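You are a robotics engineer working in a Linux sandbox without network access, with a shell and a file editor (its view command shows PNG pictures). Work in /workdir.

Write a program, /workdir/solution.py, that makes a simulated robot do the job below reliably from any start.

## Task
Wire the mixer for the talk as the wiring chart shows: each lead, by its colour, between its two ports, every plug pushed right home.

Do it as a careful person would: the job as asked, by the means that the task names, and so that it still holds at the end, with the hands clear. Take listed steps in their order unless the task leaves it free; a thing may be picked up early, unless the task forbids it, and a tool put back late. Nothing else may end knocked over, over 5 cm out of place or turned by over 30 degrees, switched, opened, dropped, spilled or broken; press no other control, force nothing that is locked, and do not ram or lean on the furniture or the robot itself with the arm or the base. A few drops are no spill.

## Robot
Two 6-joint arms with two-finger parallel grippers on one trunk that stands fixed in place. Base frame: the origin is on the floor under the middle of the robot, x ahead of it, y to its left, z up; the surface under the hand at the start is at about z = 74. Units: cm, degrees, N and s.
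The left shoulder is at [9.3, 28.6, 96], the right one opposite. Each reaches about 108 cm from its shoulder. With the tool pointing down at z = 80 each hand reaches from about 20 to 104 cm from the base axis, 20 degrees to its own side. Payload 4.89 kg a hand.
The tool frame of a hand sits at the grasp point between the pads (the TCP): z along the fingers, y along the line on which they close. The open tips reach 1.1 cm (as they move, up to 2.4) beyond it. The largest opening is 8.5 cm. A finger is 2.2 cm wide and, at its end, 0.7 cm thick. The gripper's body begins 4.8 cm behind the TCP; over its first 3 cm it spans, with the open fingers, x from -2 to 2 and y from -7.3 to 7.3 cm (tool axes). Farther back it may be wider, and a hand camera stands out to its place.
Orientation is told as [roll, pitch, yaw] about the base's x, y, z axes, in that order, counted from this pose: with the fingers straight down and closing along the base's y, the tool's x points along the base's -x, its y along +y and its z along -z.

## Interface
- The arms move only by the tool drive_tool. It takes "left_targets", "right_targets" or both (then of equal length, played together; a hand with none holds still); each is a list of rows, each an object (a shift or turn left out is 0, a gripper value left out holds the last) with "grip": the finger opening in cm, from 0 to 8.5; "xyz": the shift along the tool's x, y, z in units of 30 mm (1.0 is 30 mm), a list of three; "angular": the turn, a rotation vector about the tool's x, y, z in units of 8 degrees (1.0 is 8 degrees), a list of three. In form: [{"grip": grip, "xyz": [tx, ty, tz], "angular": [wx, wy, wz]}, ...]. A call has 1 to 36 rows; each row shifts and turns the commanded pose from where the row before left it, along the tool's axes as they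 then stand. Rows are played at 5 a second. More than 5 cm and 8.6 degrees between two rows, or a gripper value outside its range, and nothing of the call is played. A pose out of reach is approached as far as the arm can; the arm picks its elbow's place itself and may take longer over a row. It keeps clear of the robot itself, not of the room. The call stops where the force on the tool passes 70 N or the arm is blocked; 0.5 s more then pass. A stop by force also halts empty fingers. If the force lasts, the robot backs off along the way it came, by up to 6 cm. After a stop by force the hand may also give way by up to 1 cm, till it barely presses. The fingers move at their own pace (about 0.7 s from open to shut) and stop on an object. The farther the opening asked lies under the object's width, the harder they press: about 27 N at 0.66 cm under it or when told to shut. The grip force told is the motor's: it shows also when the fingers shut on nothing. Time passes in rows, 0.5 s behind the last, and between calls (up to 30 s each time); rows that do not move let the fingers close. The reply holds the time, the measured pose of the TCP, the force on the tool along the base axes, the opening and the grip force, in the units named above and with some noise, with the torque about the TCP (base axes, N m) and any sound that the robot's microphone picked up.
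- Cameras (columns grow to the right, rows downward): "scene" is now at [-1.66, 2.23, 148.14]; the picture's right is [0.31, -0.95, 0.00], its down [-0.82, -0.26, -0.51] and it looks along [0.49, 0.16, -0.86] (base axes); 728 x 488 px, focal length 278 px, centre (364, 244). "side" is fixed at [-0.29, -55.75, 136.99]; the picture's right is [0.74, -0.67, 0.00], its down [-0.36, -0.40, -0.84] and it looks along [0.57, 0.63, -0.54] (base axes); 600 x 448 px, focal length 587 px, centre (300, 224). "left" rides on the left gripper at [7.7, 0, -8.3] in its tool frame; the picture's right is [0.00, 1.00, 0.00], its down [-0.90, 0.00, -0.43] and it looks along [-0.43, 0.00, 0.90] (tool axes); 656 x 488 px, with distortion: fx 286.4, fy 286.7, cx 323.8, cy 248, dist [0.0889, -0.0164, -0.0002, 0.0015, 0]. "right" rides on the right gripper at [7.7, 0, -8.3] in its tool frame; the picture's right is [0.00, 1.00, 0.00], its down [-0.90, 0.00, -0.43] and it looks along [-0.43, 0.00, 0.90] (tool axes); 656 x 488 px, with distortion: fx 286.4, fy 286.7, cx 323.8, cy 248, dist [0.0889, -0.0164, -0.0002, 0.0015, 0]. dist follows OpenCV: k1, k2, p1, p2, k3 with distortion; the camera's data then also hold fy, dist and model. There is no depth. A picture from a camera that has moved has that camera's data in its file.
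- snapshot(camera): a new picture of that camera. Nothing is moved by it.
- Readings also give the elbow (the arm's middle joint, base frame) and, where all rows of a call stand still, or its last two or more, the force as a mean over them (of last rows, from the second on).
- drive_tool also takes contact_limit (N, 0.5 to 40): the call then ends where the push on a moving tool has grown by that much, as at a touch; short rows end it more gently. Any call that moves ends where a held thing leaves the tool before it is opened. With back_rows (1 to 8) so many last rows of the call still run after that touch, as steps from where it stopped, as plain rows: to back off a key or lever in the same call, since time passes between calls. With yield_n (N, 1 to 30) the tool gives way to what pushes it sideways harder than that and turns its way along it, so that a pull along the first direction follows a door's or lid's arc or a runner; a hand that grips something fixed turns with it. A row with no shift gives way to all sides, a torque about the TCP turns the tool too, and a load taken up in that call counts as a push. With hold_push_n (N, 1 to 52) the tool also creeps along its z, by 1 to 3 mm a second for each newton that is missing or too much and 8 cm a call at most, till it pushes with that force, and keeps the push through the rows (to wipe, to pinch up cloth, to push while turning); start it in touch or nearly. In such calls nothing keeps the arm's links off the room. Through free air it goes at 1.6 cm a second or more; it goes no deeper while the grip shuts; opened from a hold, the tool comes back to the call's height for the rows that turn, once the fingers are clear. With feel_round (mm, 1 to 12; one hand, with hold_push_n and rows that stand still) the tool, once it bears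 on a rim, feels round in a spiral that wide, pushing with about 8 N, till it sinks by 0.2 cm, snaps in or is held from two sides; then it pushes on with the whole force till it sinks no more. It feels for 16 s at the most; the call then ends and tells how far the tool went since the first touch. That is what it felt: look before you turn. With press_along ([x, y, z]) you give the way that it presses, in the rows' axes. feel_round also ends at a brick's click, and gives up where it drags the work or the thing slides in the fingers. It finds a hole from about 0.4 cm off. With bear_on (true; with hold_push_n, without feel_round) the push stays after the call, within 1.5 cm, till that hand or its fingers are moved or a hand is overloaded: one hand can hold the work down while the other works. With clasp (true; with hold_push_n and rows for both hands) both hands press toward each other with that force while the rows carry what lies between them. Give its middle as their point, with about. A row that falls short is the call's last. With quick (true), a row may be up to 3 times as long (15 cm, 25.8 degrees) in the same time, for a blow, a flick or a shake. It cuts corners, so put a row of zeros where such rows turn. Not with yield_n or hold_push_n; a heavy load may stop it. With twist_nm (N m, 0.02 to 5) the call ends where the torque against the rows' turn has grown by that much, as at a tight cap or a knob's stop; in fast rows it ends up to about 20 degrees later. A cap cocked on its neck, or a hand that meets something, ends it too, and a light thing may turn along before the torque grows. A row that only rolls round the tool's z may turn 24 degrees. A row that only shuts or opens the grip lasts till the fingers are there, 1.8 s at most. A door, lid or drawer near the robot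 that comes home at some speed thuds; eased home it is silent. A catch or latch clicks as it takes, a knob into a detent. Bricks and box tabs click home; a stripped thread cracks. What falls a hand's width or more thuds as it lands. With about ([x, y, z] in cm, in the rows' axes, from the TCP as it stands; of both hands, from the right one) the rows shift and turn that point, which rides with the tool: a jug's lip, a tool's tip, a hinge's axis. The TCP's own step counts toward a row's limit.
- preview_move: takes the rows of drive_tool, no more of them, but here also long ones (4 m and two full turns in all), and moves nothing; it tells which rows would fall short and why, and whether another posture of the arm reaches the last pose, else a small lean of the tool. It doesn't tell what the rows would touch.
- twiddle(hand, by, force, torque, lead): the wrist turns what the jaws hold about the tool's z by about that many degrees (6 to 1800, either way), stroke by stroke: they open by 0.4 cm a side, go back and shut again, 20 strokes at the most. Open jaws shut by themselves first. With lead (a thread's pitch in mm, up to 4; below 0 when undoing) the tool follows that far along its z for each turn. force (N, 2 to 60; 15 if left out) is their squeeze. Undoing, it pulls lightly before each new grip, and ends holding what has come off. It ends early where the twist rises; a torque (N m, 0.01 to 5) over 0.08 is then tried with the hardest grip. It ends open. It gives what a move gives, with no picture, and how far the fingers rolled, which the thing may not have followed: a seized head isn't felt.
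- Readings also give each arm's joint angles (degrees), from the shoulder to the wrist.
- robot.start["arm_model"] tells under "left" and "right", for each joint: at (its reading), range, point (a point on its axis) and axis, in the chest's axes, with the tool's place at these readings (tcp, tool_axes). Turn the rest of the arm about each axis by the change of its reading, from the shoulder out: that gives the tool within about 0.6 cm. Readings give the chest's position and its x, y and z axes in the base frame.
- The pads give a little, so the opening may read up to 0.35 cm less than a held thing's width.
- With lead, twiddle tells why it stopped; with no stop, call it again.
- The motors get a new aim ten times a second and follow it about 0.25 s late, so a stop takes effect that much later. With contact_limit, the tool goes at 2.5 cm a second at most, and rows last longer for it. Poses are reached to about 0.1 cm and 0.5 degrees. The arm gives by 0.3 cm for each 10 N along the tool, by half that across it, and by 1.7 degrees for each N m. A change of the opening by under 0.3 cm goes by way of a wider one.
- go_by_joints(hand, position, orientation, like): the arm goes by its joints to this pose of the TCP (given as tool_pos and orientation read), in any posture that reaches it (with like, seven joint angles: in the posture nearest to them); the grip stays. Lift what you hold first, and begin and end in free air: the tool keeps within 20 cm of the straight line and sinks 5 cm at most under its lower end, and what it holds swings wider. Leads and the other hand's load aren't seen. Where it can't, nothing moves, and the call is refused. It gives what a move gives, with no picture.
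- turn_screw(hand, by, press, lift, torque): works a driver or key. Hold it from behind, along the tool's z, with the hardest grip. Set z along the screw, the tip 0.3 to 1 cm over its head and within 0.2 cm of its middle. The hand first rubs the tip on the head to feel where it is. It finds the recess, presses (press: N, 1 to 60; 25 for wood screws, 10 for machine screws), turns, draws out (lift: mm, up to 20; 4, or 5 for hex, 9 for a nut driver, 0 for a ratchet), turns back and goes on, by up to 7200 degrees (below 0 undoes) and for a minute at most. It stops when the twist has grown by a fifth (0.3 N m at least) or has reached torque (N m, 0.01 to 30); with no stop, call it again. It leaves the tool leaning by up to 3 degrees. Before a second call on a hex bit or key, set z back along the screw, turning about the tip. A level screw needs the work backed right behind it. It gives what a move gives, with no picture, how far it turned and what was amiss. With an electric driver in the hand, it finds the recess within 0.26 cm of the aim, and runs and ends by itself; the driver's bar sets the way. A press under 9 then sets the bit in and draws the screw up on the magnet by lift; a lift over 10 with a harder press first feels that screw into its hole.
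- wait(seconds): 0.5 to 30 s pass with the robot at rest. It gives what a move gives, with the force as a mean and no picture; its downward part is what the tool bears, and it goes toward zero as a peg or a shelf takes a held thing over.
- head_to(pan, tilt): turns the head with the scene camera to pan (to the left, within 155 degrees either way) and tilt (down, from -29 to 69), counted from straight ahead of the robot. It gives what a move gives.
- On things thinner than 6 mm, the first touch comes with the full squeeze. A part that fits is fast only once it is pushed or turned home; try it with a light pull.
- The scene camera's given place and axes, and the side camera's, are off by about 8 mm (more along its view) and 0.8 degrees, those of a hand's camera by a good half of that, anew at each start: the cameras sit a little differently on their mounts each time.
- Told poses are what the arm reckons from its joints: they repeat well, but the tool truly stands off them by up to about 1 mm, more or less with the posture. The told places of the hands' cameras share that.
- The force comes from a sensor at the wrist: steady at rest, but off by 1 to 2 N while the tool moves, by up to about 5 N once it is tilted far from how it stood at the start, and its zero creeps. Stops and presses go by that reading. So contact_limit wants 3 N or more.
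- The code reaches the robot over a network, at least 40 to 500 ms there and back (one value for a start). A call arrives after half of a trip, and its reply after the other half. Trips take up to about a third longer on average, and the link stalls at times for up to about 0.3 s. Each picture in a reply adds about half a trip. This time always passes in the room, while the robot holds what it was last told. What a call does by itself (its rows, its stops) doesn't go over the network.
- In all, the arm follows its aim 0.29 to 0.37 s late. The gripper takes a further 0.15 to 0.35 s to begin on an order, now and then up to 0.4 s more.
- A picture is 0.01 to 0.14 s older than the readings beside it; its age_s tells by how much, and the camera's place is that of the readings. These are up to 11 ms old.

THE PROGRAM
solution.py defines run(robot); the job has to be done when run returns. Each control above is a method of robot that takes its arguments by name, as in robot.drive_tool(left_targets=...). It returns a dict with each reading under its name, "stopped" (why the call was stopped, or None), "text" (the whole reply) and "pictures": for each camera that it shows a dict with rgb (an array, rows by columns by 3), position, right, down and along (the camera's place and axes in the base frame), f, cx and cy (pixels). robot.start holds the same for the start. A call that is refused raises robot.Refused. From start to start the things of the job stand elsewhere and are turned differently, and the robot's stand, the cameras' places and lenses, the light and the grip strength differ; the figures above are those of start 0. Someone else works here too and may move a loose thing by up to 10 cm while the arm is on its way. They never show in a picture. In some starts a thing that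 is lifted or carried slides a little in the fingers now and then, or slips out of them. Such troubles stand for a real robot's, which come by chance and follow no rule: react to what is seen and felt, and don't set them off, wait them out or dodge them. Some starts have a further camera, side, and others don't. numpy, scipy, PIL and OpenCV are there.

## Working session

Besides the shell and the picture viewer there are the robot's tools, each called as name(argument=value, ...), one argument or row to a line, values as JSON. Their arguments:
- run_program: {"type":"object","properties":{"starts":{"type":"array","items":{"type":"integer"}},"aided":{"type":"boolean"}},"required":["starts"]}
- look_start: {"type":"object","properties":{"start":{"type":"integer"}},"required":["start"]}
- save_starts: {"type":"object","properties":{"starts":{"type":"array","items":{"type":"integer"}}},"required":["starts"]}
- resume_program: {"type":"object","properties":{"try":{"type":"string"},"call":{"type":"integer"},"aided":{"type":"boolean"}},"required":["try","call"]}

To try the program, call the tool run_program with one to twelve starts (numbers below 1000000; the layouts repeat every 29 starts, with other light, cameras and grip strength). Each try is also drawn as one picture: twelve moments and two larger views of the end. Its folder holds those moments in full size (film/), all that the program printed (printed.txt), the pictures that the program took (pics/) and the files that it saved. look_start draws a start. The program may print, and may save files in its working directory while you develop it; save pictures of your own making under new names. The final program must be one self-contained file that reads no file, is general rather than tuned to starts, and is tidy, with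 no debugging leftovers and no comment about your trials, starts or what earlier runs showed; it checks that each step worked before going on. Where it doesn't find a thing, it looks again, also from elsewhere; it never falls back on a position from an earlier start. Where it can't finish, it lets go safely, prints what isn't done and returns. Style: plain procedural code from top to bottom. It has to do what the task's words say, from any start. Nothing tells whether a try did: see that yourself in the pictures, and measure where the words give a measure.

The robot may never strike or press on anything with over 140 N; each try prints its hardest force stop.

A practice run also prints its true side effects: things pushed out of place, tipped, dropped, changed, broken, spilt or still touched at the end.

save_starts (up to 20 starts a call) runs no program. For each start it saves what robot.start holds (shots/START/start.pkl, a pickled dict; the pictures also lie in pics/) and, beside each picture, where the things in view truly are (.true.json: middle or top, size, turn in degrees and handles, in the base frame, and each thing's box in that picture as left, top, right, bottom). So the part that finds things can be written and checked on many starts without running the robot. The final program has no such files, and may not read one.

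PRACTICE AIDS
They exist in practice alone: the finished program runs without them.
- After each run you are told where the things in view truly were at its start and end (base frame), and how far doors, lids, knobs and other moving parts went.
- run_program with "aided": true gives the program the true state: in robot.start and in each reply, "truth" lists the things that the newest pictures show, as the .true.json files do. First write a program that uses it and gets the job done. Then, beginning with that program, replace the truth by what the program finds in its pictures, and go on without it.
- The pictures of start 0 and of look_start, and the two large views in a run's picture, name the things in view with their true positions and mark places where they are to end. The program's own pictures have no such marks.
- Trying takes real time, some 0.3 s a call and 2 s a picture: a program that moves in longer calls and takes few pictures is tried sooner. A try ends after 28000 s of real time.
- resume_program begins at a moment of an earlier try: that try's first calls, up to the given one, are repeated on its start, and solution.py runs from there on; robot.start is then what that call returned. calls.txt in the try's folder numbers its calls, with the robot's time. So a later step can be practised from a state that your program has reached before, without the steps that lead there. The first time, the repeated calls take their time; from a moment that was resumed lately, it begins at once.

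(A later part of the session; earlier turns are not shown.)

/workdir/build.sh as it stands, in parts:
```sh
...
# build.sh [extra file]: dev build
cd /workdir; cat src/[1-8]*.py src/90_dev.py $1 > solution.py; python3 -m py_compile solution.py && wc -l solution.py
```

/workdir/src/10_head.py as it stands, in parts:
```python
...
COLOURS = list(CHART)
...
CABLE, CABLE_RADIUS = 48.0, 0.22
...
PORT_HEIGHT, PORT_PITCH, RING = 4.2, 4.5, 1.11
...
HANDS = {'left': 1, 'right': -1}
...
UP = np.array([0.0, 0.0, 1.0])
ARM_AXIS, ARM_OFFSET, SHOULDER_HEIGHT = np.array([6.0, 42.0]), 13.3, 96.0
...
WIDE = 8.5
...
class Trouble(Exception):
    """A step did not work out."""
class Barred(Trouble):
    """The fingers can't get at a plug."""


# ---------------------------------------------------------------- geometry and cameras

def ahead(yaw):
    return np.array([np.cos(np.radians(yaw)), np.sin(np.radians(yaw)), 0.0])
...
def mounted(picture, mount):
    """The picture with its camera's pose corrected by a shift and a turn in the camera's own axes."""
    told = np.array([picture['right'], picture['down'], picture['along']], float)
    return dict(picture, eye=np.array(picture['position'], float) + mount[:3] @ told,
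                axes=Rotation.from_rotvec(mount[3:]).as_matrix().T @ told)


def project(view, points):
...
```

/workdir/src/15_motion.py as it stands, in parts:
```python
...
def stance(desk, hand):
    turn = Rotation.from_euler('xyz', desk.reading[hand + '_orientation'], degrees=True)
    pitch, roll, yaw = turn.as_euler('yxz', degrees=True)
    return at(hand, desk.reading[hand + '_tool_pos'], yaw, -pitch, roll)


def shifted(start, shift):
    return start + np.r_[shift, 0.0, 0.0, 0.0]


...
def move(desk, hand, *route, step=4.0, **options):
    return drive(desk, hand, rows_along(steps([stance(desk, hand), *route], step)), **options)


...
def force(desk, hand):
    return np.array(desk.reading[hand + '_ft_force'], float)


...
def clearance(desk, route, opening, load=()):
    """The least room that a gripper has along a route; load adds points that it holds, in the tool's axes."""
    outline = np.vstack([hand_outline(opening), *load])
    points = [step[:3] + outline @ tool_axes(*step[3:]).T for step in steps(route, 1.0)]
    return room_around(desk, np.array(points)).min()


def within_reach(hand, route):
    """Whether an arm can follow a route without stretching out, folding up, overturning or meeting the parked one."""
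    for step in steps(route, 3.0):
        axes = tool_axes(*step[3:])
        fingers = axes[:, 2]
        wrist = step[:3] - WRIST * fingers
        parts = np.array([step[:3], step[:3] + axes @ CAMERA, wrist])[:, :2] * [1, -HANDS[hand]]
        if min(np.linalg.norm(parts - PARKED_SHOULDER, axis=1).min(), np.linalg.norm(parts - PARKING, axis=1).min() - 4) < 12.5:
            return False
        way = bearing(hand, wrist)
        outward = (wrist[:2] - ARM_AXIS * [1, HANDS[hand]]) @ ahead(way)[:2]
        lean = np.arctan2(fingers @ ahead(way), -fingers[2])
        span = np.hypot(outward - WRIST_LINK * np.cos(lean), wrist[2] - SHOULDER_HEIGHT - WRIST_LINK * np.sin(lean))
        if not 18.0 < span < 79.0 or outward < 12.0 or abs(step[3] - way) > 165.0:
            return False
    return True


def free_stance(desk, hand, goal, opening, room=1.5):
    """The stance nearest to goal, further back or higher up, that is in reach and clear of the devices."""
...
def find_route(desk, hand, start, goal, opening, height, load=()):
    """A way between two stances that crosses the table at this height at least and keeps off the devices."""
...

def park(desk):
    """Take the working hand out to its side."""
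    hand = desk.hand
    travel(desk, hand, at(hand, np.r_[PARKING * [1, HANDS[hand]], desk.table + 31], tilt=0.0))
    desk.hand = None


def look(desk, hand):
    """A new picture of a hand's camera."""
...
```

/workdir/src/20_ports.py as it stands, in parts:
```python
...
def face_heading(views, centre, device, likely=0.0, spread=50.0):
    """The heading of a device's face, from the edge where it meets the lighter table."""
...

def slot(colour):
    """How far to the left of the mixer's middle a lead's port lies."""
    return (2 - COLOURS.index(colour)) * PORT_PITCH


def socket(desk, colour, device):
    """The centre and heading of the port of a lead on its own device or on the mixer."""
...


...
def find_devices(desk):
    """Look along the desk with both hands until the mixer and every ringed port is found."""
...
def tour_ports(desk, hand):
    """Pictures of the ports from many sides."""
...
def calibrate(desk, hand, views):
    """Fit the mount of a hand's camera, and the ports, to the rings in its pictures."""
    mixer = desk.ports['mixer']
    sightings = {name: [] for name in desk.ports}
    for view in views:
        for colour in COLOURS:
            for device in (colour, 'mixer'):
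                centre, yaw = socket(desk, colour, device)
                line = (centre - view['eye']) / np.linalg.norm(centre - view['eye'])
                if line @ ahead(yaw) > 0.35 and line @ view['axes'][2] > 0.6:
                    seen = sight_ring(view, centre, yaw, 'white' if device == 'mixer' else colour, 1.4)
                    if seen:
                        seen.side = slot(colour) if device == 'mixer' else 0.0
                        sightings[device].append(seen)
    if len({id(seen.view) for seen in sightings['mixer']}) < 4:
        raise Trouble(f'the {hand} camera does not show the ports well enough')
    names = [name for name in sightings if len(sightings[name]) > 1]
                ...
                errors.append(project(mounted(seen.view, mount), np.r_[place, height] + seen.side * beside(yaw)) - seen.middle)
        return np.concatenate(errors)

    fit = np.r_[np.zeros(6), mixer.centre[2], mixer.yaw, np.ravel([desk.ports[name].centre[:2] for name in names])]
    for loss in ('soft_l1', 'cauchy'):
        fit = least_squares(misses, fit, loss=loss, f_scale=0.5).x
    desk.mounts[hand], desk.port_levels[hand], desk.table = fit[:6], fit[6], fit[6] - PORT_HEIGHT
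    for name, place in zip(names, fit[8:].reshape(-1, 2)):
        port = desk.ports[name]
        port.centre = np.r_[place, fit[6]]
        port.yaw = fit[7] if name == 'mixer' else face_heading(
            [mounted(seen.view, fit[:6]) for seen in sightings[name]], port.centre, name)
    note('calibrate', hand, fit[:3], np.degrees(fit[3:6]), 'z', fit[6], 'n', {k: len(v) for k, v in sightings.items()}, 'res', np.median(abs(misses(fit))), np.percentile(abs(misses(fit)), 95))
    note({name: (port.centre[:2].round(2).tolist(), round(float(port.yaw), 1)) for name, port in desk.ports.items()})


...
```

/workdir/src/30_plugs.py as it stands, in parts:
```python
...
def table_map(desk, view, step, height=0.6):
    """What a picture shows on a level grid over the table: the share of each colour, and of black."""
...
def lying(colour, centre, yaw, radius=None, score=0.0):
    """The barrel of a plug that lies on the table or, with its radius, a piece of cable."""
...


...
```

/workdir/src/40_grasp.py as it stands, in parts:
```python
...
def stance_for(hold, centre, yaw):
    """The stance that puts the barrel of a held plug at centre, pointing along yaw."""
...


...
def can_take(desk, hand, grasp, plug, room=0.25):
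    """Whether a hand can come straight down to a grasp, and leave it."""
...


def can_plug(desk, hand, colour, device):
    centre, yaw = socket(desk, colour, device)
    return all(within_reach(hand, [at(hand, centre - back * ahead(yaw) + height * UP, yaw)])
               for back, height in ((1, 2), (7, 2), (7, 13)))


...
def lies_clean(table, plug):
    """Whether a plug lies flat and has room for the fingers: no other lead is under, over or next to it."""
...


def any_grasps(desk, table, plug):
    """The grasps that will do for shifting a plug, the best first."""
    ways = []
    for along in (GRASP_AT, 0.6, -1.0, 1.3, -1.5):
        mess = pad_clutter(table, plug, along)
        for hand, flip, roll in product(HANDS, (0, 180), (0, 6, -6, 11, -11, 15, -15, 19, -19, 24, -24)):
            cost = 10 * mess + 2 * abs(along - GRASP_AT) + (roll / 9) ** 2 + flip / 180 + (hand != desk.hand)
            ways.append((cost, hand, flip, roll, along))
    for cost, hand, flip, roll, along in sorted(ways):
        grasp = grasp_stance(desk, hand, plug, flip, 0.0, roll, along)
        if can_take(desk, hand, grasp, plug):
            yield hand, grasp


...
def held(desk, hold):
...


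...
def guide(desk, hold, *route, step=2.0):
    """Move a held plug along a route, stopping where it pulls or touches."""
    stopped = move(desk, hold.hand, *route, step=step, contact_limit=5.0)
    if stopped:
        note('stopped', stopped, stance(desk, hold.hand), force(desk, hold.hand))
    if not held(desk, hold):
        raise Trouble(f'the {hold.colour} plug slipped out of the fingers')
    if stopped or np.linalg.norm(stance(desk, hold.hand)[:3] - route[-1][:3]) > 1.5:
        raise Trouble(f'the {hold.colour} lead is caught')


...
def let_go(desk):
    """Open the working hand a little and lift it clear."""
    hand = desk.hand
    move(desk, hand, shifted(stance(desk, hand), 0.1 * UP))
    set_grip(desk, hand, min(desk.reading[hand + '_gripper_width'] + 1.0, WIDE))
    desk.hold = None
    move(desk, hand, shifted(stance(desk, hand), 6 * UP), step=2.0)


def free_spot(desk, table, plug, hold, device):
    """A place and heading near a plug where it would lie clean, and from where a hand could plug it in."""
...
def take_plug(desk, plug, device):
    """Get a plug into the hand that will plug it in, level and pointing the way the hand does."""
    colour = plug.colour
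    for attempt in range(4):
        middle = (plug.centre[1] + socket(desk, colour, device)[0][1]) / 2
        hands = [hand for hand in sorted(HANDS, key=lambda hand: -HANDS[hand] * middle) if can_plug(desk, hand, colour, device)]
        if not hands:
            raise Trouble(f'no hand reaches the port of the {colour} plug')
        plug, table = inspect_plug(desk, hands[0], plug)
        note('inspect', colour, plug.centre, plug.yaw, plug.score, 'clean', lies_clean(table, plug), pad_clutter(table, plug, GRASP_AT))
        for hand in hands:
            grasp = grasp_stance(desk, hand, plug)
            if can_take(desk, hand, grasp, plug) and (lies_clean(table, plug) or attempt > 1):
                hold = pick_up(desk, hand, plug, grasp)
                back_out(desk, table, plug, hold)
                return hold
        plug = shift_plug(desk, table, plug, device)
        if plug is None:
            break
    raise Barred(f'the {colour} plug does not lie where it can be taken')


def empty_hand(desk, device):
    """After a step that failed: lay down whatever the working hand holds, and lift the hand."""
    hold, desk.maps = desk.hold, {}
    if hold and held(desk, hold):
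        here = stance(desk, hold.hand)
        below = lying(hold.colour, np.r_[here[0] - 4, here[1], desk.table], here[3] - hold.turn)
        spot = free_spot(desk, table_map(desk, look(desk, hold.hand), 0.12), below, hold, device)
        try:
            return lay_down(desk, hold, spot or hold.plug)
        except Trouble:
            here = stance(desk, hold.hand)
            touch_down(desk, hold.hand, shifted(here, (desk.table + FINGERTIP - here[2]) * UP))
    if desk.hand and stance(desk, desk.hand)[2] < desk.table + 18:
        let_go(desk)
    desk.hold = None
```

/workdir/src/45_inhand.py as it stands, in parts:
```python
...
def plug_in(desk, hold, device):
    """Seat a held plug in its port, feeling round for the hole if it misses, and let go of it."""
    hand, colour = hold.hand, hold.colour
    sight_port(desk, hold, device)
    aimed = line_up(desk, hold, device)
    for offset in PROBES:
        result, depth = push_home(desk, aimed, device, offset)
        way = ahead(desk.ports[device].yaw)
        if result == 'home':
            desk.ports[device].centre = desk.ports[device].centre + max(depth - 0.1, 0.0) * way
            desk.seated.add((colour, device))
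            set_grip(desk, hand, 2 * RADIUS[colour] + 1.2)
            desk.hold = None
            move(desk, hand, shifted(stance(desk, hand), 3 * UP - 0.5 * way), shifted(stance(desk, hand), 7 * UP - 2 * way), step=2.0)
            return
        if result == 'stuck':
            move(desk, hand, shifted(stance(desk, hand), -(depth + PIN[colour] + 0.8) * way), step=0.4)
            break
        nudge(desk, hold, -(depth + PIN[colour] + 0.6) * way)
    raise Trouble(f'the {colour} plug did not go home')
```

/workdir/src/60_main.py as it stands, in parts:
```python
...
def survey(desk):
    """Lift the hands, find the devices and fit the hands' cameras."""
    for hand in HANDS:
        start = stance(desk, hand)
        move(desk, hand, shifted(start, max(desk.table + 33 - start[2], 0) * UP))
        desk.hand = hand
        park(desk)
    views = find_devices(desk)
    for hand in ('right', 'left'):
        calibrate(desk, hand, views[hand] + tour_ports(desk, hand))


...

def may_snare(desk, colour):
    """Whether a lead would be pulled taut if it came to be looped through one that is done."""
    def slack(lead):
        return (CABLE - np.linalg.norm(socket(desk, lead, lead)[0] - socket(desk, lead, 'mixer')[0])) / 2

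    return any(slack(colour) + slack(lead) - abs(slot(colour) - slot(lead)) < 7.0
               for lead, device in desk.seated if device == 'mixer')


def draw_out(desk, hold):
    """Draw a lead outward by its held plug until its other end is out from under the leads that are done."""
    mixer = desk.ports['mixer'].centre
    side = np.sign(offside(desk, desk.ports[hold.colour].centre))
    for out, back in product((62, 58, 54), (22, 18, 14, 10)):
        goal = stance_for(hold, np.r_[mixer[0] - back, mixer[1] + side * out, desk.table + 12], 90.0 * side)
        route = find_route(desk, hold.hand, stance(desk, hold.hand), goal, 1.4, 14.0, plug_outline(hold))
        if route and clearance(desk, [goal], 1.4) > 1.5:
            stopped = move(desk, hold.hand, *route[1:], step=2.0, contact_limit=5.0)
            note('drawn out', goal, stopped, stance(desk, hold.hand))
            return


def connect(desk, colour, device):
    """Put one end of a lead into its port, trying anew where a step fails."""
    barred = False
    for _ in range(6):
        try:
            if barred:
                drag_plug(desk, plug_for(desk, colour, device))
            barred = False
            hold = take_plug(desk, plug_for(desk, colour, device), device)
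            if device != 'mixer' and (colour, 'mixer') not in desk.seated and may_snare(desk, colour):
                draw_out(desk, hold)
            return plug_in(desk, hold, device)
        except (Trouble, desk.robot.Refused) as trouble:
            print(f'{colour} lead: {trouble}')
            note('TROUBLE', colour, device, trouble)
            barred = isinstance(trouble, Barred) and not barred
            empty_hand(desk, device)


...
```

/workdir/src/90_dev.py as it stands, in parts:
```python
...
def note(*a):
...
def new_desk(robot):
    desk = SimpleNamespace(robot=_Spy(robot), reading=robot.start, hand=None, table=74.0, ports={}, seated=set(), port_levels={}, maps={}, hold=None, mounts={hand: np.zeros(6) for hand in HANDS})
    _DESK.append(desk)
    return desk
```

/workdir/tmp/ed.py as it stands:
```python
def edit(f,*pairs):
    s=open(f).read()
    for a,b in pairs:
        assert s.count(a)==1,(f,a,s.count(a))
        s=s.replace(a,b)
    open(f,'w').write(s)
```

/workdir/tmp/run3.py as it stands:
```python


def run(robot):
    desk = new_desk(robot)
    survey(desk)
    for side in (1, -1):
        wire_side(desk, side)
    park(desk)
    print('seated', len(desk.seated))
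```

```bash
cd /workdir && cat runs/015_start92/notes.txt | cut -c1-300
```

```text
[2s #1] left (37, 80.3, 0, 15, 0) x 38.0 [22.59, 13.92] left hand would fall short: row 15, 16, 17, 18, 19, 20, 21, 22, 23, 24, 25, 26, 27, 28, 29, 30, 31 (row 15: the arm would meet the robot's body; short by 1.0 cm and 0.0 degrees; no clear posture reaches the last pose from here)
[2s #1] left (44, 80.3, 0, 15, 0) x 38.0 [22.12, 13.54] left hand would fall short: row 15, 16, 17, 18, 19, 20, 21, 22, 23, 24, 25, 26, 27, 28, 29, 30, 31 (row 15: the arm would meet the robot's body; short by 1.3 cm and 0.0 degrees; no clear posture reaches the last pose from here)
[2s #1] left (44, 80.3, 25, 15, 0) x 38.0 [22.73, 14.02] left hand would fall short: row 15, 16, 17, 18, 19, 20, 21, 22, 23, 24, 25, 26, 27, 28, 29, 30, 31 (row 15: the arm would meet the robot's body; short by 0.9 cm and 0.0 degrees; no clear posture reaches the last pose from here)
[2s #1] left (30, 80.3, 0, 15, 0) x 36.0 [23.03, 14.31] left hand would fall short: row 17, 18, 19, 20, 21, 22, 23, 24, 25, 26, 27, 28, 29, 30, 31 (row 17: the arm would meet the robot's body; short by 0.6 cm and 0.0 degrees; no clear posture reaches the last pose from here; it does wi
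[2s #1] left (37, 91, 0, 15, 0) x 30.0 [12.76, 16.4] left hand would fall short: row 23, 24, 25, 26, 27, 28, 29, 30, 31 (row 23: the arm would meet the robot's body; short by 1.0 cm and 0.0 degrees; no clear posture reaches the last pose from here; it does with the tool turned by [0
[2s #1] left (39, 76.7, 90, 15, 0) x 31.0 [23.11, 13.61] left hand would fall short: row 22, 23, 24, 25, 26, 27, 28, 29, 30, 31 (row 22: the arm would meet the robot's body; short by 1.1 cm and 0.0 degrees; no clear posture reaches the last pose from here; it does with the tool turned b
[2s #1] left (39, 76.7, 90, 0, 0) x 32.0 [22.54, 13.46] left hand would fall short: row 21, 22, 23, 24, 25, 26, 27, 28, 29, 30, 31 (row 21: the arm would meet the robot's body; short by 1.1 cm and 0.0 degrees; no clear posture reaches the last pose from here; it does with the tool turn
[2s #1] left (39, 76.7, -90, 0, 0) x 32.0 [22.54, 13.46] left hand would fall short: row 21, 22, 23, 24, 25, 26, 27, 28, 29, 30, 31 (row 21: the arm would meet the robot's body; short by 1.1 cm and 0.0 degrees; no clear posture reaches the last pose from here; it does with the tool turn
[2s #1] left (39, 76.7, 90, 0, -15) x 40.0 [24.52, 14.91] left hand would fall short: row 13, 14, 15, 16, 17, 18, 19, 20, 21, 22, 23, 24, 25, 26, 27, 28, 29, 30, 31 (row 13: the arm would meet the robot's body; short by 0.4 cm and 0.0 degrees; no clear posture reaches the last pose from 
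[2s #1] left (39, 76.7, 90, 0, -24) x 43.0 [23.87, 14.65] left hand would fall short: row 10, 11, 12, 13, 14, 15, 16, 17, 18, 19, 20, 21, 22, 23, 24, 25, 26, 27, 28, 29, 30, 31 (row 10: the arm would meet the robot's body; short by 0.4 cm and 0.0 degrees; no clear posture reaches the las
[2s #1] left (39, 76.7, -90, 0, 24) x 43.0 [23.87, 14.65] left hand would fall short: row 10, 11, 12, 13, 14, 15, 16, 17, 18, 19, 20, 21, 22, 23, 24, 25, 26, 27, 28, 29, 30, 31 (row 10: the arm would meet the robot's body; short by 0.4 cm and 0.0 degrees; no clear posture reaches the las
[2s #1] left (50, 76.7, 90, 0, 0) x 31.0 [22.63, 13.55] left hand would fall short: row 22, 23, 24, 25, 26, 27, 28, 29, 30, 31 (row 22: the arm would meet the robot's body; short by 1.1 cm and 0.0 degrees; no clear posture reaches the last pose from here; it does with the tool turned b
[2s #1] left (50, 76.7, 90, 15, 0) x 33.0 [23.56, 13.92] left hand would fall short: row 20, 21, 22, 23, 24, 25, 26, 27, 28, 29, 30, 31 (row 20: the arm would meet the robot's body; short by 1.0 cm and 0.0 degrees; no clear posture reaches the last pose from here; it does with the tool 
[2s #1] left (25, 76.7, 90, 15, 0) x 23.0 [25.56, 16.49] left hand would fall short: row 30, 31 (row 30: the arm would meet the robot's body; short by 0.5 cm and 0.0 degrees; no clear posture reaches the last pose from here; it does with the tool turned by [-11.0, 10.0, 3.0] degrees abo
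[2s #1] left (40, 88, 90, 0, 0) x 25.0 [13.72, 16.62] left hand would fall short: row 28, 29, 30, 31 (row 28: the arm would meet the robot's body; short by 0.8 cm and 0.0 degrees; no clear posture reaches the last pose from here; it does with the tool turned by [0.0, 15.0, 0.0] degre
[12s #3] right (37, 80.3, 0, 15, 0) x 38.0 [22.59, 13.92] right hand would fall short: row 15, 16, 17, 18, 19, 20, 21, 22, 23, 24, 25, 26, 27, 28, 29, 30, 31 (row 15: the arm would meet the robot's body; short by 1.0 cm and 0.0 degrees; no clear posture reaches the last pose from here)
[12s #3] right (44, 80.3, 0, 15, 0) x 38.0 [22.12, 13.54] right hand would fall short: row 15, 16, 17, 18, 19, 20, 21, 22, 23, 24, 25, 26, 27, 28, 29, 30, 31 (row 15: the arm would meet the robot's body; short by 1.3 cm and 0.0 degrees; no clear posture reaches the last pose from here)
[12s #3] right (44, 80.3, 25, 15, 0) x 38.0 [22.73, 14.02] right hand would fall short: row 15, 16, 17, 18, 19, 20, 21, 22, 23, 24, 25, 26, 27, 28, 29, 30, 31 (row 15: the arm would meet the robot's body; short by 0.9 cm and 0.0 degrees; no clear posture reaches the last pose from here)
[12s #3] right (30, 80.3, 0, 15, 0) x 36.0 [23.03, 14.31] right hand would fall short: row 17, 18, 19, 20, 21, 22, 23, 24, 25, 26, 27, 28, 29, 30, 31 (row 17: the arm would meet the robot's body; short by 0.6 cm and 0.0 degrees; no clear posture reaches the last pose from here; it does w
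[12s #3] right (37, 91, 0, 15, 0) x 30.0 [12.76, 16.4] right hand would fall short: row 23, 24, 25, 26, 27, 28, 29, 30, 31 (row 23: the arm would meet the robot's body; short by 0.9 cm and 0.0 degrees; no clear posture reaches the last pose from here; it does with the tool turned by [
[12s #3] right (39, 76.7, 90, 15, 0) x 31.0 [23.11, 13.61] right hand would fall short: row 22, 23, 24, 25, 26, 27, 28, 29, 30, 31 (row 22: the arm would meet the robot's body; short by 1.1 cm and 0.0 degrees; no clear posture reaches the last pose from here; it does with the tool turned 
[12s #3] right (39, 76.7, 90, 0, 0) x 32.0 [22.54, 13.46] right hand would fall short: row 21, 22, 23, 24, 25, 26, 27, 28, 29, 30, 31 (row 21: the arm would meet the robot's body; short by 1.1 cm and 0.0 degrees; no clear posture reaches the last pose from here; it does with the tool tur
[12s #3] right (39, 76.7, -90, 0, 0) x 32.0 [22.54, 13.46] right hand would fall short: row 21, 22, 23, 24, 25, 26, 27, 28, 29, 30, 31 (row 21: the arm would meet the robot's body; short by 1.1 cm and 0.0 degrees; no clear posture reaches the last pose from here; it does with the tool tur
[12s #3] right (39, 76.7, 90, 0, -15) x 40.0 [24.52, 14.91] right hand would fall short: row 13, 14, 15, 16, 17, 18, 19, 20, 21, 22, 23, 24, 25, 26, 27, 28, 29, 30, 31 (row 13: the arm would meet the robot's body; short by 0.4 cm and 0.0 degrees; no clear posture reaches the last pose from
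[12s #3] right (39, 76.7, 90, 0, -24) x 43.0 [23.87, 14.65] right hand would fall short: row 10, 11, 12, 13, 14, 15, 16, 17, 18, 19, 20, 21, 22, 23, 24, 25, 26, 27, 28, 29, 30, 31 (row 10: the arm would meet the robot's body; short by 0.4 cm and 0.0 degrees; no clear posture reaches the la
[12s #3] right (39, 76.7, -90, 0, 24) x 43.0 [23.87, 14.65] right hand would fall short: row 10, 11, 12, 13, 14, 15, 16, 17, 18, 19, 20, 21, 22, 23, 24, 25, 26, 27, 28, 29, 30, 31 (row 10: the arm would meet the robot's body; short by 0.4 cm and 0.0 degrees; no clear posture reaches the la
[12s #3] right (50, 76.7, 90, 0, 0) x 31.0 [22.63, 13.55] right hand would fall short: row 22, 23, 24, 25, 26, 27, 28, 29, 30, 31 (row 22: the arm would meet the robot's body; short by 1.1 cm and 0.0 degrees; no clear posture reaches the last pose from here; it does with the tool turned 
[12s #3] right (50, 76.7, 90, 15, 0) x 33.0 [23.56, 13.92] right hand would fall short: row 20, 21, 22, 23, 24, 25, 26, 27, 28, 29, 30, 31 (row 20: the arm would meet the robot's body; short by 1.0 cm and 0.0 degrees; no clear posture reaches the last pose from here; it does with the tool
[12s #3] right (25, 76.7, 90, 15, 0) x 23.0 [25.56, 16.49] right hand would fall short: row 30, 31 (row 30: the arm would meet the robot's body; short by 0.6 cm and 0.0 degrees; no clear posture reaches the last pose from here; it does with the tool turned by [0.0, 14.0, -4.0] degrees abo
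[12s #3] right (40, 88, 90, 0, 0) x 25.0 [13.72, 16.62] right hand would fall short: row 28, 29, 30, 31 (row 28: the arm would meet the robot's body; short by 0.6 cm and 0.0 degrees; no clear posture reaches the last pose from here; it does with the tool turned by [0.0, 15.0, 0.0] degr
```

```bash
cd /workdir && cat > tmp/e1.py <<'EOF'
exec(open('tmp/ed.py').read())
edit('src/15_motion.py',
('''        if not 18.0 < span < 79.0 or outward < 12.0 or abs(step[3] - way) > 165.0:''',
'''        folded = 15.4 if np.linalg.norm(step[:2] - ARM_AXIS * [1, HANDS[hand]]) > 30.0 else 18.0
        if not folded < span < 79.0 or outward < 12.0 or abs(step[3] - way) > 165.0:'''),
('''def park(desk):''','''def lift_clear(desk, back=0.0):
    """Lift the working hand off the table; where a taut lead clings to its fingers, slacken that and lift again."""
    hand, start = desk.hand, stance(desk, desk.hand)
    opening = desk.reading[hand + '_gripper_width']
    for forward, aside in ((0, 0), (4, 0), (3, 6), (3, -6), (7, 0), (-4, 0)):
        low = shifted(start, [forward - back, aside, 3.0])
        top = free_stance(desk, hand, shifted(low, max(desk.table + 17 - low[2], 0) * UP), opening, 0.5)
        if forward and (top is None or clearance(desk, [stance(desk, hand), low], opening) < 0.3):
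            continue
        stopped = move(desk, hand, low, shifted(low, 3 * UP), shifted(low, 6 * UP) if top is None else top, step=2.0, contact_limit=4.0)
        if not stopped:
            return
        note('clings', forward, aside, stance(desk, hand), force(desk, hand))


def park(desk):'''))
edit('src/20_ports.py',
('''def slot(colour):''','''def facing(views, port):
    """The pictures that show the foot of a device's face best."""
    foot = port.centre - PORT_HEIGHT * UP

    def merit(view):
        line, (u, v) = foot - view['eye'], project(view, foot)
        inside = abs(u - view['cx']) < 0.9 * view['f'] and 20 < v < view['cy'] + 0.16 * view['fy']
        return inside * (line[0] - 0.5 * abs(line[1])) / (line @ line)

    return sorted(views, key=merit)[-4:]


def slot(colour):'''),
('''        port = desk.ports[name]
        port.centre = np.r_[place, fit[6]]
        port.yaw = fit[7] if name == 'mixer' else face_heading(
            [mounted(seen.view, fit[:6]) for seen in sightings[name]], port.centre, name)
''','''        desk.ports[name].centre = np.r_[place, fit[6]]
    mixer.yaw = fit[7]
'''),
('''    note({name: (port.centre[:2].round(2).tolist(), round(float(port.yaw), 1)) for name, port in desk.ports.items()})
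''','''    return [mounted(view, fit[:6]) for view in views]
'''))
edit('src/60_main.py',
('''    views = find_devices(desk)
    for hand in ('right', 'left'):
        calibrate(desk, hand, views[hand] + tour_ports(desk, hand))
''','''    views, fitted = find_devices(desk), []
    for hand in ('right', 'left'):
        fitted += calibrate(desk, hand, views[hand] + tour_ports(desk, hand))
        for colour in COLOURS:
            port = desk.ports[colour]
            port.yaw = face_heading(facing(fitted or views['left'], port), port.centre, colour) if hand == 'left' else port.yaw
    note({name: (port.centre[:2].round(2).tolist(), round(float(port.yaw), 1)) for name, port in desk.ports.items()})
'''.replace('''        for colour in COLOURS:
            port = desk.ports[colour]
            port.yaw = face_heading(facing(fitted or views['left'], port), port.centre, colour) if hand == 'left' else port.yaw
''','''    for colour in COLOURS:
        port = desk.ports[colour]
        port.yaw = face_heading(facing(fitted, port), port.centre, colour)
''')))
edit('src/40_grasp.py',
('''    desk.hold = None
    move(desk, hand, shifted(stance(desk, hand), 6 * UP), step=2.0)
''','''    desk.hold = None
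    lift_clear(desk)
'''))
edit('src/45_inhand.py',
('''            move(desk, hand, shifted(stance(desk, hand), 3 * UP - 0.5 * way), shifted(stance(desk, hand), 7 * UP - 2 * way), step=2.0)
            return
''','''            return lift_clear(desk, 0.6)
'''))
EOF
python3 tmp/e1.py; cat > tmp/r1.py <<'EOF'


def run(robot):
    desk = new_desk(robot)
    desk.hand='right'; desk.table=74.0
    desk.ports={'mixer':SimpleNamespace(centre=np.array([49.19,-7.67,78.2]),yaw=2.3),'blue':SimpleNamespace(centre=np.array([49.24,10.65,78.2]),yaw=7.0)}
    desk.seated={(c,'mixer') for c in ('yellow','red','blue','white')}
    lift_clear(desk)
    look(desk,'right')
    print(stance(desk,'right').round(1), force(desk,'right'))
    try: print(open('notes.txt').read())
    except Exception: pass
EOF
./build.sh tmp/r1.py
```

```text
1263 solution.py
```

resume_program(
  try="013_start91",
  call=652,
  aided=true,
)

```text
start 91: the program ran to its end; ended at 1195 s after 3 calls; force stops 0; side effects: none; picture: runs/016_start91/film.png
truly, at the start (base frame, cm): yellow lead middle [42.0, -7.7, 74.3]; yellow plug middle [42.4, 18.6, 74.6], turned 175.0 degrees; yellow plug middle [41.5, -34.1, 74.6], turned 7.0 degrees; red lead middle [25.2, -14.8, 74.3]; red plug middle [25.0, 12.6, 74.7], turned -146.0 degrees; red plug middle [25.3, -42.2, 74.7], turned -72.0 degrees; blue lead middle [47.2, -5.3, 74.3]; blue plug middle [47.0, 22.1, 74.7], turned -158.0 degrees; blue plug middle [47.3, -32.7, 74.7], turned -5.0 degrees; green lead middle [35.5, -19.9, 74.3]; green plug middle [33.6, 7.4, 74.7], turned -165.0 degrees; green plug middle [37.2, -47.3, 74.7], turned -168.0 degrees; white lead middle [33.0, -6.4, 74.3]; white plug middle [31.6, 20.2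, 74.6], turned -174.0 degrees; white plug middle [34.3, -32.9, 74.6], turned -171.0 degrees; guest microphone middle [54.1, 11.4, 84.6], turned -83.0 degrees
truly, at the end (base frame, cm): yellow lead middle [35.5, 11.4, 76.0]; yellow plug middle [43.8, 31.0, 78.3], turned 13.0 degrees; yellow plug middle [47.1, 1.2, 78.4], turned -83.0 degrees; red lead middle [36.0, 10.0, 76.3]; red plug middle [50.4, 23.0, 78.3], turned -30.0 degrees; red plug middle [48.4, -3.1, 78.3], turned -36.0 degrees; blue lead middle [34.4, 0.8, 75.8]; blue plug middle [48.6, 10.6, 78.3], turned 48.0 degrees; blue plug middle [48.6, -7.6, 78.3], turned 170.0 degrees; green lead middle [30.1, -18.2, 75.0]; green plug middle [36.0, -0.3, 74.7], turned -52.0 degrees; green plug middle [49.2, -26.7, 78.3], turned -146.0 degrees; white lead middle [35.8, -29.6, 76.0]; white plug middle [48.1, -16.7, 78.3], turned 87.0 degrees; white plug middle [49.0, -42.1, 78.3], turned 148.0 degrees; talk mixer middle [54.2, -7.4, 78.5], turned -88.0 degrees
[38.7 -1.7 91.1 51.5 14.8 -0.1] [ 0.8 -0.9 -0.4]
[1190s #1] clings 0 0 [34.65, -1.64, 85.49, 51.47, 14.8, -0.1] [0.7, -0.1, 0.0]
```

```bash
cd /workdir && cat > tmp/e1.py <<'EOF'
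exec(open('tmp/ed.py').read())
edit('src/10_head.py',
('''    """The fingers can't get at a plug."""
''','''    """The fingers can't get at a plug."""


class Caught(Trouble):
    """A lead does not follow its plug."""
'''))
edit('src/40_grasp.py',
('''        raise Trouble(f'the {hold.colour} lead is caught')''','''        raise Caught(f'the {hold.colour} lead is caught')'''),
('''def can_plug(desk''','''def can_get_to(desk, hand, grasp):
    return find_route(desk, hand, stance(desk, hand), shifted(grasp, 9 * UP), WIDE, 11.0) is not None


def can_plug(desk'''),
('''        if can_take(desk, hand, grasp, plug):
            yield hand, grasp''','''        if can_take(desk, hand, grasp, plug) and can_get_to(desk, hand, grasp):
            yield hand, grasp'''),
('''            if can_take(desk, hand, grasp, plug) and (lies_clean(table, plug) or attempt > 1):''',
'''            if (lies_clean(table, plug) or attempt > 1) and can_take(desk, hand, grasp, plug) and can_get_to(desk, hand, grasp):'''),
('''def empty_hand(desk, device):
    """After a step that failed: lay down whatever the working hand holds, and lift the hand."""
    hold, desk.maps = desk.hold, {}
    if hold and held(desk, hold):
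        here = stance(desk, hold.hand)
        below = lying(hold.colour, np.r_[here[0] - 4, here[1], desk.table], here[3] - hold.turn)
        spot = free_spot(desk, table_map(desk, look(desk, hold.hand), 0.12), below, hold, device)
''','''def empty_hand(desk, device, caught):
    """After a step that failed: lay down what the working hand holds, where it lay before if it is caught, and lift the hand."""
    hold, desk.maps = desk.hold, {}
    if hold and held(desk, hold):
        here = stance(desk, hold.hand)
        below = lying(hold.colour, np.r_[here[0] - 4, here[1], desk.table], here[3] - hold.turn)
        spot = None if caught else free_spot(desk, table_map(desk, look(desk, hold.hand), 0.12), below, hold, device)
'''))
edit('src/60_main.py',
('''def may_snare(desk, colour):
    """Whether a lead would be pulled taut if it came to be looped through one that is done."""
    def slack(lead):
        return (CABLE - np.linalg.norm(socket(desk, lead, lead)[0] - socket(desk, lead, 'mixer')[0])) / 2

    return any(slack(colour) + slack(lead) - abs(slot(colour) - slot(lead)) < 7.0
               for lead, device in desk.seated if device == 'mixer')


''',''),
('''    for out, back in product((62, 58, 54), (22, 18, 14, 10)):
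        goal = stance_for(hold, np.r_[mixer[0] - back, mixer[1] + side * out, desk.table + 12], 90.0 * side)''',
'''    places = sorted(mixer[0] - np.arange(10.0, 27.0, 2.0), key=lambda x: abs(x - hold.plug.centre[0] + 3.0))
    for out, x in product((63, 59, 55), places):
        goal = stance_for(hold, np.r_[x, mixer[1] + side * out, desk.table + 16], 90.0 * side)'''),
('''            stopped = move(desk, hold.hand, *route[1:], step=2.0, contact_limit=5.0)
            note('drawn out', goal, stopped, stance(desk, hold.hand))
            return
''','''            stopped = move(desk, hold.hand, *route[1:], step=2.0, contact_limit=5.0)
            note('drawn out', goal, stopped, stance(desk, hold.hand))
            break
    desk.drawn.add(hold.colour)
'''),
('''            if device != 'mixer' and (colour, 'mixer') not in desk.seated and may_snare(desk, colour):
                draw_out(desk, hold)''','''            loops = {lead for lead, end in desk.seated if end == 'mixer'}
            if loops and device != 'mixer' and colour not in loops | desk.drawn:
                draw_out(desk, hold)'''),
('''            barred = isinstance(trouble, Barred) and not barred
            empty_hand(desk, device)''','''            barred = isinstance(trouble, (Barred, Caught)) and not barred
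            empty_hand(desk, device, isinstance(trouble, Caught))'''))
edit('src/90_dev.py',("seated=set(), port_levels","seated=set(), drawn=set(), port_levels"))
EOF
python3 tmp/e1.py; ./build.sh tmp/run3.py
```

```text
1262 solution.py
```

run_program(
  starts=[120,121,119,95,96,97],
  aided=true,
)

```text
start 120: the program ran to its end; ended at 1274 s after 705 calls; force stops 0; side effects: none; picture: runs/017_start120/film.png
truly, at the start (base frame, cm): yellow lead middle [42.0, -7.7, 74.3]; yellow plug middle [42.4, 18.6, 74.6], turned 175.0 degrees; yellow plug middle [41.5, -34.1, 74.6], turned 7.0 degrees; red lead middle [25.2, -14.8, 74.3]; red plug middle [25.0, 12.6, 74.7], turned -146.0 degrees; red plug middle [25.3, -42.2, 74.7], turned -72.0 degrees; blue lead middle [47.2, -5.3, 74.3]; blue plug middle [47.0, 22.1, 74.7], turned -158.0 degrees; blue plug middle [47.3, -32.7, 74.7], turned -5.0 degrees; green lead middle [35.5, -19.9, 74.3]; green plug middle [33.6, 7.4, 74.7], turned -165.0 degrees; green plug middle [37.2, -47.3, 74.7], turned -168.0 degrees; white lead middle [33.0, -6.4, 74.3]; white plug middle [31.6, 20.2, 74.6], turned -174.0 degrees; white plug middle [34.3, -32.9, 74.6], turned -171.0 degrees; guest microphone middle [54.1, 11.4, 84.6], turned -83.0 degrees
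truly, at the end (base frame, cm): yellow lead middle [34.9, 12.7, 75.8]; yellow plug middle [43.7, 31.3, 78.3], turned 54.0 degrees; yellow plug middle [47.2, 1.3, 78.3], turned 109.0 degrees; red lead middle [36.0, 10.1, 75.9]; red plug middle [50.4, 23.0, 78.3], turned 36.0 degrees; red plug middle [48.4, -3.1, 78.3], turned 147.0 degrees; blue lead middle [35.2, -2.1, 75.8]; blue plug middle [48.6, 10.6, 78.3], turned -3.0 degrees; blue plug middle [48.6, -7.6, 78.3], turned -144.0 degrees; green lead middle [35.1, -18.3, 76.3]; green plug middle [48.8, -12.1, 78.3], turned 93.0 degrees; green plug middle [50.4, -26.7, 78.3], turned 119.0 degrees; white lead middle [36.1, -29.0, 76.3]; white plug middle [48.2, -16.6, 78.3], turned 92.0 degrees; white plug middle [49.5, -42.2, 78.3], turned 104.0 degrees; label middle [39.8, -85.0, 81.5], turned -90.0 degrees
blue lead: the fingers did not shut on the blue lead alone
seated 10

start 121: the program ran to its end; ended at 1009 s after 574 calls; force stops 0; side effects: none; picture: runs/017_start121/film.png
truly, at the start (base frame, cm): yellow lead middle [40.2, 19.7, 74.3]; yellow plug middle [39.1, 46.0, 74.6], turned 155.0 degrees; yellow plug middle [38.3, -6.4, 74.6], turned -12.0 degrees; red lead middle [27.4, 6.2, 74.3]; red plug middle [28.8, 33.5, 74.7], turned -154.0 degrees; red plug middle [26.0, -21.2, 74.7], turned -115.0 degrees; blue lead middle [46.1, 12.7, 74.3]; blue plug middle [46.1, 40.1, 74.7], turned -159.0 degrees; blue plug middle [46.0, -14.7, 74.7], turned -5.0 degrees; green lead middle [35.7, -3.6, 74.3]; green plug middle [29.9, 23.2, 74.7], turned -157.0 degrees; green plug middle [41.4, -30.4, 74.7], turned -157.0 degrees; white lead middle [42.8, 5.2, 74.3]; white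 plug middle [43.2, 31.8, 74.6], turned -177.0 degrees; white plug middle [42.2, -21.4, 74.6], turned 178.0 degrees; host microphone middle [53.7, 37.0, 84.6], turned -94.0 degrees
truly, at the end (base frame, cm): yellow lead middle [36.2, 29.5, 75.9]; yellow plug middle [48.2, 46.8, 78.3], turned -94.0 degrees; yellow plug middle [47.4, 16.5, 78.3], turned -114.0 degrees; red lead middle [34.9, 25.0, 75.8]; red plug middle [48.2, 37.4, 78.3], turned 74.0 degrees; red plug middle [48.6, 12.1, 78.3], turned 146.0 degrees; blue lead middle [35.5, 15.2, 75.6]; blue plug middle [49.4, 26.4, 78.3], turned -54.0 degrees; blue plug middle [48.8, 7.6, 78.3], turned -87.0 degrees; green lead middle [34.5, -6.0, 75.9]; green plug middle [49.0, 3.1, 78.3], turned -87.0 degrees; green plug middle [48.9, -12.7, 78.3], turned -137.0 degrees; white lead middle [35.5, -15.1, 76.5]; white plug middle [48.5, -1.5, 78.3], turned -103.0 degrees; white plug middle [48.2, -26.4, 78.3], turned 127.0 degrees; label middle [39.8, -70.0, 81.5], turned -90.0 degrees
seated 10

start 119: the program ran to its end; ended at 920 s after 521 calls; force stops 0; side effects: none; picture: runs/017_start119/film.png
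truly, at the start (base frame, cm): yellow lead middle [49.8, 14.6, 74.3]; yellow plug middle [50.2, 41.0, 74.6], turned 175.0 degrees; yellow plug middle [49.3, -11.7, 74.6], turned 7.0 degrees; red lead middle [36.9, 11.2, 74.3]; red plug middle [34.5, 38.5, 74.7], turned -138.0 degrees; red plug middle [38.4, -16.2, 74.7], turned -141.0 degrees; blue lead middle [55.3, 3.0, 74.3]; blue plug middle [55.2, 30.4, 74.7], turned -157.0 degrees; blue plug middle [55.2, -24.4, 74.7], turned -6.0 degrees; green lead middle [40.0, -6.6, 74.3]; green plug middle [42.1, 20.8, 74.7], turned -176.0 degrees; green plug middle [37.9, -33.9, 74.7], turned -179.0 degrees; white lead middle [46.7, 3.5, 74.3]; white plug middle [47.9, 30.0, 74.6], turned -179.0 degrees; white plug middle [45.2, -23.1, 74.6], turned -176.0 degrees; host microphone middle [62.6, 32.8, 84.6], turned -88.0 degrees
truly, at the end (base frame, cm): yellow lead middle [46.5, 27.1, 75.8]; yellow plug middle [58.6, 42.5, 78.3], turned 8.0 degrees; yellow plug middle [58.0, 12.8, 78.3], turned 179.0 degrees; red lead middle [44.2, 20.3, 75.8]; red plug middle [57.0, 32.6, 78.3], turned -54.0 degrees; red plug middle [59.0, 8.3, 78.3], turned 132.0 degrees; blue lead middle [45.8, 11.4, 75.7]; blue plug middle [60.4, 22.0, 78.3], turned 7.0 degrees; blue plug middle [59.0, 3.8, 78.3], turned -97.0 degrees; green lead middle [45.1, -9.4, 75.8]; green plug middle [59.1, -0.7, 78.3], turned 2.0 degrees; green plug middle [59.9, -16.3, 78.3], turned 144.0 degrees; white lead middle [45.8, -18.7, 76.3]; white plug middle [58.3, -5.2, 78.3], turned -128.0 degrees; white plug middle [59.1, -30.9, 78.3], turned -120.0 degrees; label middle [49.8, -75.0, 81.5], turned -90.0 degrees
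seated 10

start 95: the program ran to its end; ended at 1180 s after 600 calls; force stops 1, the hardest at 70 N; side effects: none; picture: runs/017_start95/film.png
truly, at the start (base frame, cm): yellow lead middle [50.8, 6.0, 74.3]; yellow plug middle [50.6, 32.3, 74.6], turned 176.0 degrees; yellow plug middle [50.7, -20.4, 74.6], turned 8.0 degrees; red lead middle [36.3, 10.2, 74.3]; red plug middle [35.1, 37.6, 74.7], turned -144.0 degrees; red plug middle [37.4, -17.2, 74.7], turned -70.0 degrees; blue lead middle [55.9, 2.5, 74.3]; blue plug middle [55.5, 29.9, 74.7], turned -158.0 degrees; blue plug middle [56.2, -24.9, 74.7], turned -4.0 degrees; green lead middle [42.0, -2.4, 74.3]; green plug middle [43.1, 25.0, 74.7], turned -172.0 degrees; green plug middle [40.8, -29.8, 74.7], turned -174.0 degrees; white lead middle [48.5, -1.1, 74.3]; white plug middle [46.7, 25.4, 74.6], turned -173.0 degrees; white plug middle [50.2, -27.7, 74.6], turned -170.0 degrees; headphone amplifier middle [64.9, -16.3, 78.5], turned -96.0 degrees
truly, at the end (base frame, cm): yellow lead middle [47.7, 25.7, 76.2]; yellow plug middle [51.9, 41.6, 78.3], turned 66.0 degrees; yellow plug middle [61.2, 27.1, 75.2], turned 129.0 degrees; red lead middle [46.2, 21.3, 75.9]; red plug middle [60.4, 33.0, 78.3], turned 69.0 degrees; red plug middle [59.2, 7.6, 78.3], turned 180.0 degrees; blue lead middle [45.4, 8.9, 75.7]; blue plug middle [59.5, 20.4, 78.3], turned 47.0 degrees; blue plug middle [59.0, 3.1, 78.3], turned -92.0 degrees; green lead middle [44.7, -7.2, 77.4]; green plug middle [58.9, -1.4, 78.3], turned 88.0 degrees; green plug middle [59.4, -15.7, 78.3], turned 96.0 degrees; white lead middle [45.6, -19.2, 76.4]; white plug middle [57.9, -5.9, 78.3],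 turned 89.0 degrees; white plug middle [58.4, -31.1, 78.3], turned -105.0 degrees; label middle [49.8, -75.0, 81.5], turned -90.0 degrees
yellow lead: the fingers did not shut on the yellow lead alone
yellow lead: the fingers did not shut on the yellow lead alone
yellow lead: the yellow plug does not lie where it can be taken
yellow lead: the fingers did not shut on the yellow lead alone
yellow lead: the yellow plug does not lie where it can be taken
yellow lead: the fingers did not shut on the yellow lead alone
seated 9

start 96: the program ran to its end; ended at 1295 s after 592 calls; force stops 0; side effects: none; picture: runs/017_start96/film.png
truly, at the start (base frame, cm): yellow lead middle [46.7, 9.9, 74.3]; yellow plug middle [47.0, 36.3, 74.6], turned 175.0 degrees; yellow plug middle [46.3, -16.5, 74.6], turned 7.0 degrees; red lead middle [29.6, 7.9, 74.3]; red plug middle [28.0, 35.2, 74.7], turned 7.0 degrees; red plug middle [31.8, -19.4, 74.7], turned 22.0 degrees; blue lead middle [48.8, -10.6, 74.3]; blue plug middle [51.2, 16.8, 74.7], turned -164.0 degrees; blue plug middle [46.3, -37.8, 74.7], turned -10.0 degrees; green lead middle [34.0, -3.6, 74.3]; green plug middle [38.6, 22.7, 74.7], turned -114.0 degrees; green plug middle [36.2, -30.7, 74.7], turned 170.0 degrees; white lead middle [37.6, -4.6, 74.2]; white plug middle [34.5, 21.8, 74.6], turned 164.0 degrees; white plug middle [40.6, -31.1, 74.6], turned 139.0 degrees; guest microphone middle [59.2, 16.4, 84.6], turned -93.0 degrees
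truly, at the end (base frame, cm): yellow lead middle [41.3, 21.3, 75.8]; yellow plug middle [53.1, 36.3, 78.3], turned 60.0 degrees; yellow plug middle [53.8, 7.7, 78.3], turned -148.0 degrees; red lead middle [39.6, 15.7, 75.9]; red plug middle [52.3, 27.1, 78.3], turned 68.0 degrees; red plug middle [54.5, 3.2, 78.3], turned -157.0 degrees; blue lead middle [40.3, 5.8, 75.6]; blue plug middle [53.6, 16.7, 78.3], turned 40.0 degrees; blue plug middle [54.1, -1.3, 78.3], turned -95.0 degrees; green lead middle [40.8, -16.7, 77.1]; green plug middle [53.7, -5.8, 78.3], turned 84.0 degrees; green plug middle [53.8, -22.4, 78.3], turned 168.0 degrees; white lead middle [40.1, -22.9, 75.7]; white plug middle [52.5, -10.2, 78.3], turned -81.0 degrees; white plug middle [52.9, -35.9, 78.3], turned -123.0 degrees; label middle [44.8, -80.0, 81.5], turned -90.0 degrees
seated 10

start 97: the program ran to its end; ended at 1083 s after 610 calls; force stops 0; side effects: none; picture: runs/017_start97/film.png
truly, at the start (base frame, cm): yellow lead middle [47.6, 7.2, 74.3]; yellow plug middle [45.3, 33.4, 74.6], turned -169.0 degrees; yellow plug middle [49.8, -19.1, 74.6], turned 27.0 degrees; red lead middle [34.3, 5.1, 74.3]; red plug middle [34.6, 32.5, 74.7], turned -156.0 degrees; red plug middle [34.0, -22.3, 74.7], turned -122.0 degrees; blue lead middle [53.6, -10.6, 74.3]; blue plug middle [53.8, 16.8, 74.7], turned -159.0 degrees; blue plug middle [53.2, -38.0, 74.7], turned -6.0 degrees; green lead middle [37.1, -6.8, 74.3]; green plug middle [29.8, 19.6, 74.7], turned -109.0 degrees; green plug middle [43.1, -33.6, 74.7], turned -171.0 degrees; white lead middle [41.7, -4.6, 74.4]; white plug middle [44.2, 21.8, 74.6], turned -179.0 degrees; white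 plug middle [39.2, -31.1, 74.6], turned -2.0 degrees; host microphone middle [63.1, 27.5, 84.6], turned -90.0 degrees
truly, at the end (base frame, cm): yellow lead middle [46.8, 20.6, 75.9]; yellow plug middle [57.7, 37.3, 78.3], turned 41.0 degrees; yellow plug middle [59.4, 7.0, 78.3], turned -118.0 degrees; red lead middle [45.3, 13.8, 75.9]; red plug middle [57.5, 27.5, 78.3], turned 60.0 degrees; red plug middle [60.3, 2.5, 78.3], turned 147.0 degrees; blue lead middle [46.2, 4.5, 75.7]; blue plug middle [58.9, 16.6, 78.3], turned 54.0 degrees; blue plug middle [60.4, -2.0, 78.3], turned -143.0 degrees; green lead middle [46.1, -18.6, 76.2]; green plug middle [60.4, -6.5, 78.3], turned -91.0 degrees; green plug middle [58.3, -22.8, 78.3], turned -170.0 degrees; white lead middle [50.9, -18.3, 76.3]; white plug middle [59.6, -11.0, 78.3], turned -10.0 degrees; white plug middle [57.7, -35.9, 78.3], turned 91.0 degrees; label middle [49.8, -80.0, 81.5], turned -90.0 degrees
white lead: the fingers came down on something at the white plug
white lead: the fingers came down on something at the white plug
green lead: the green lead is caught
green lead: the fingers did not shut on the green lead alone
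seated 10
```

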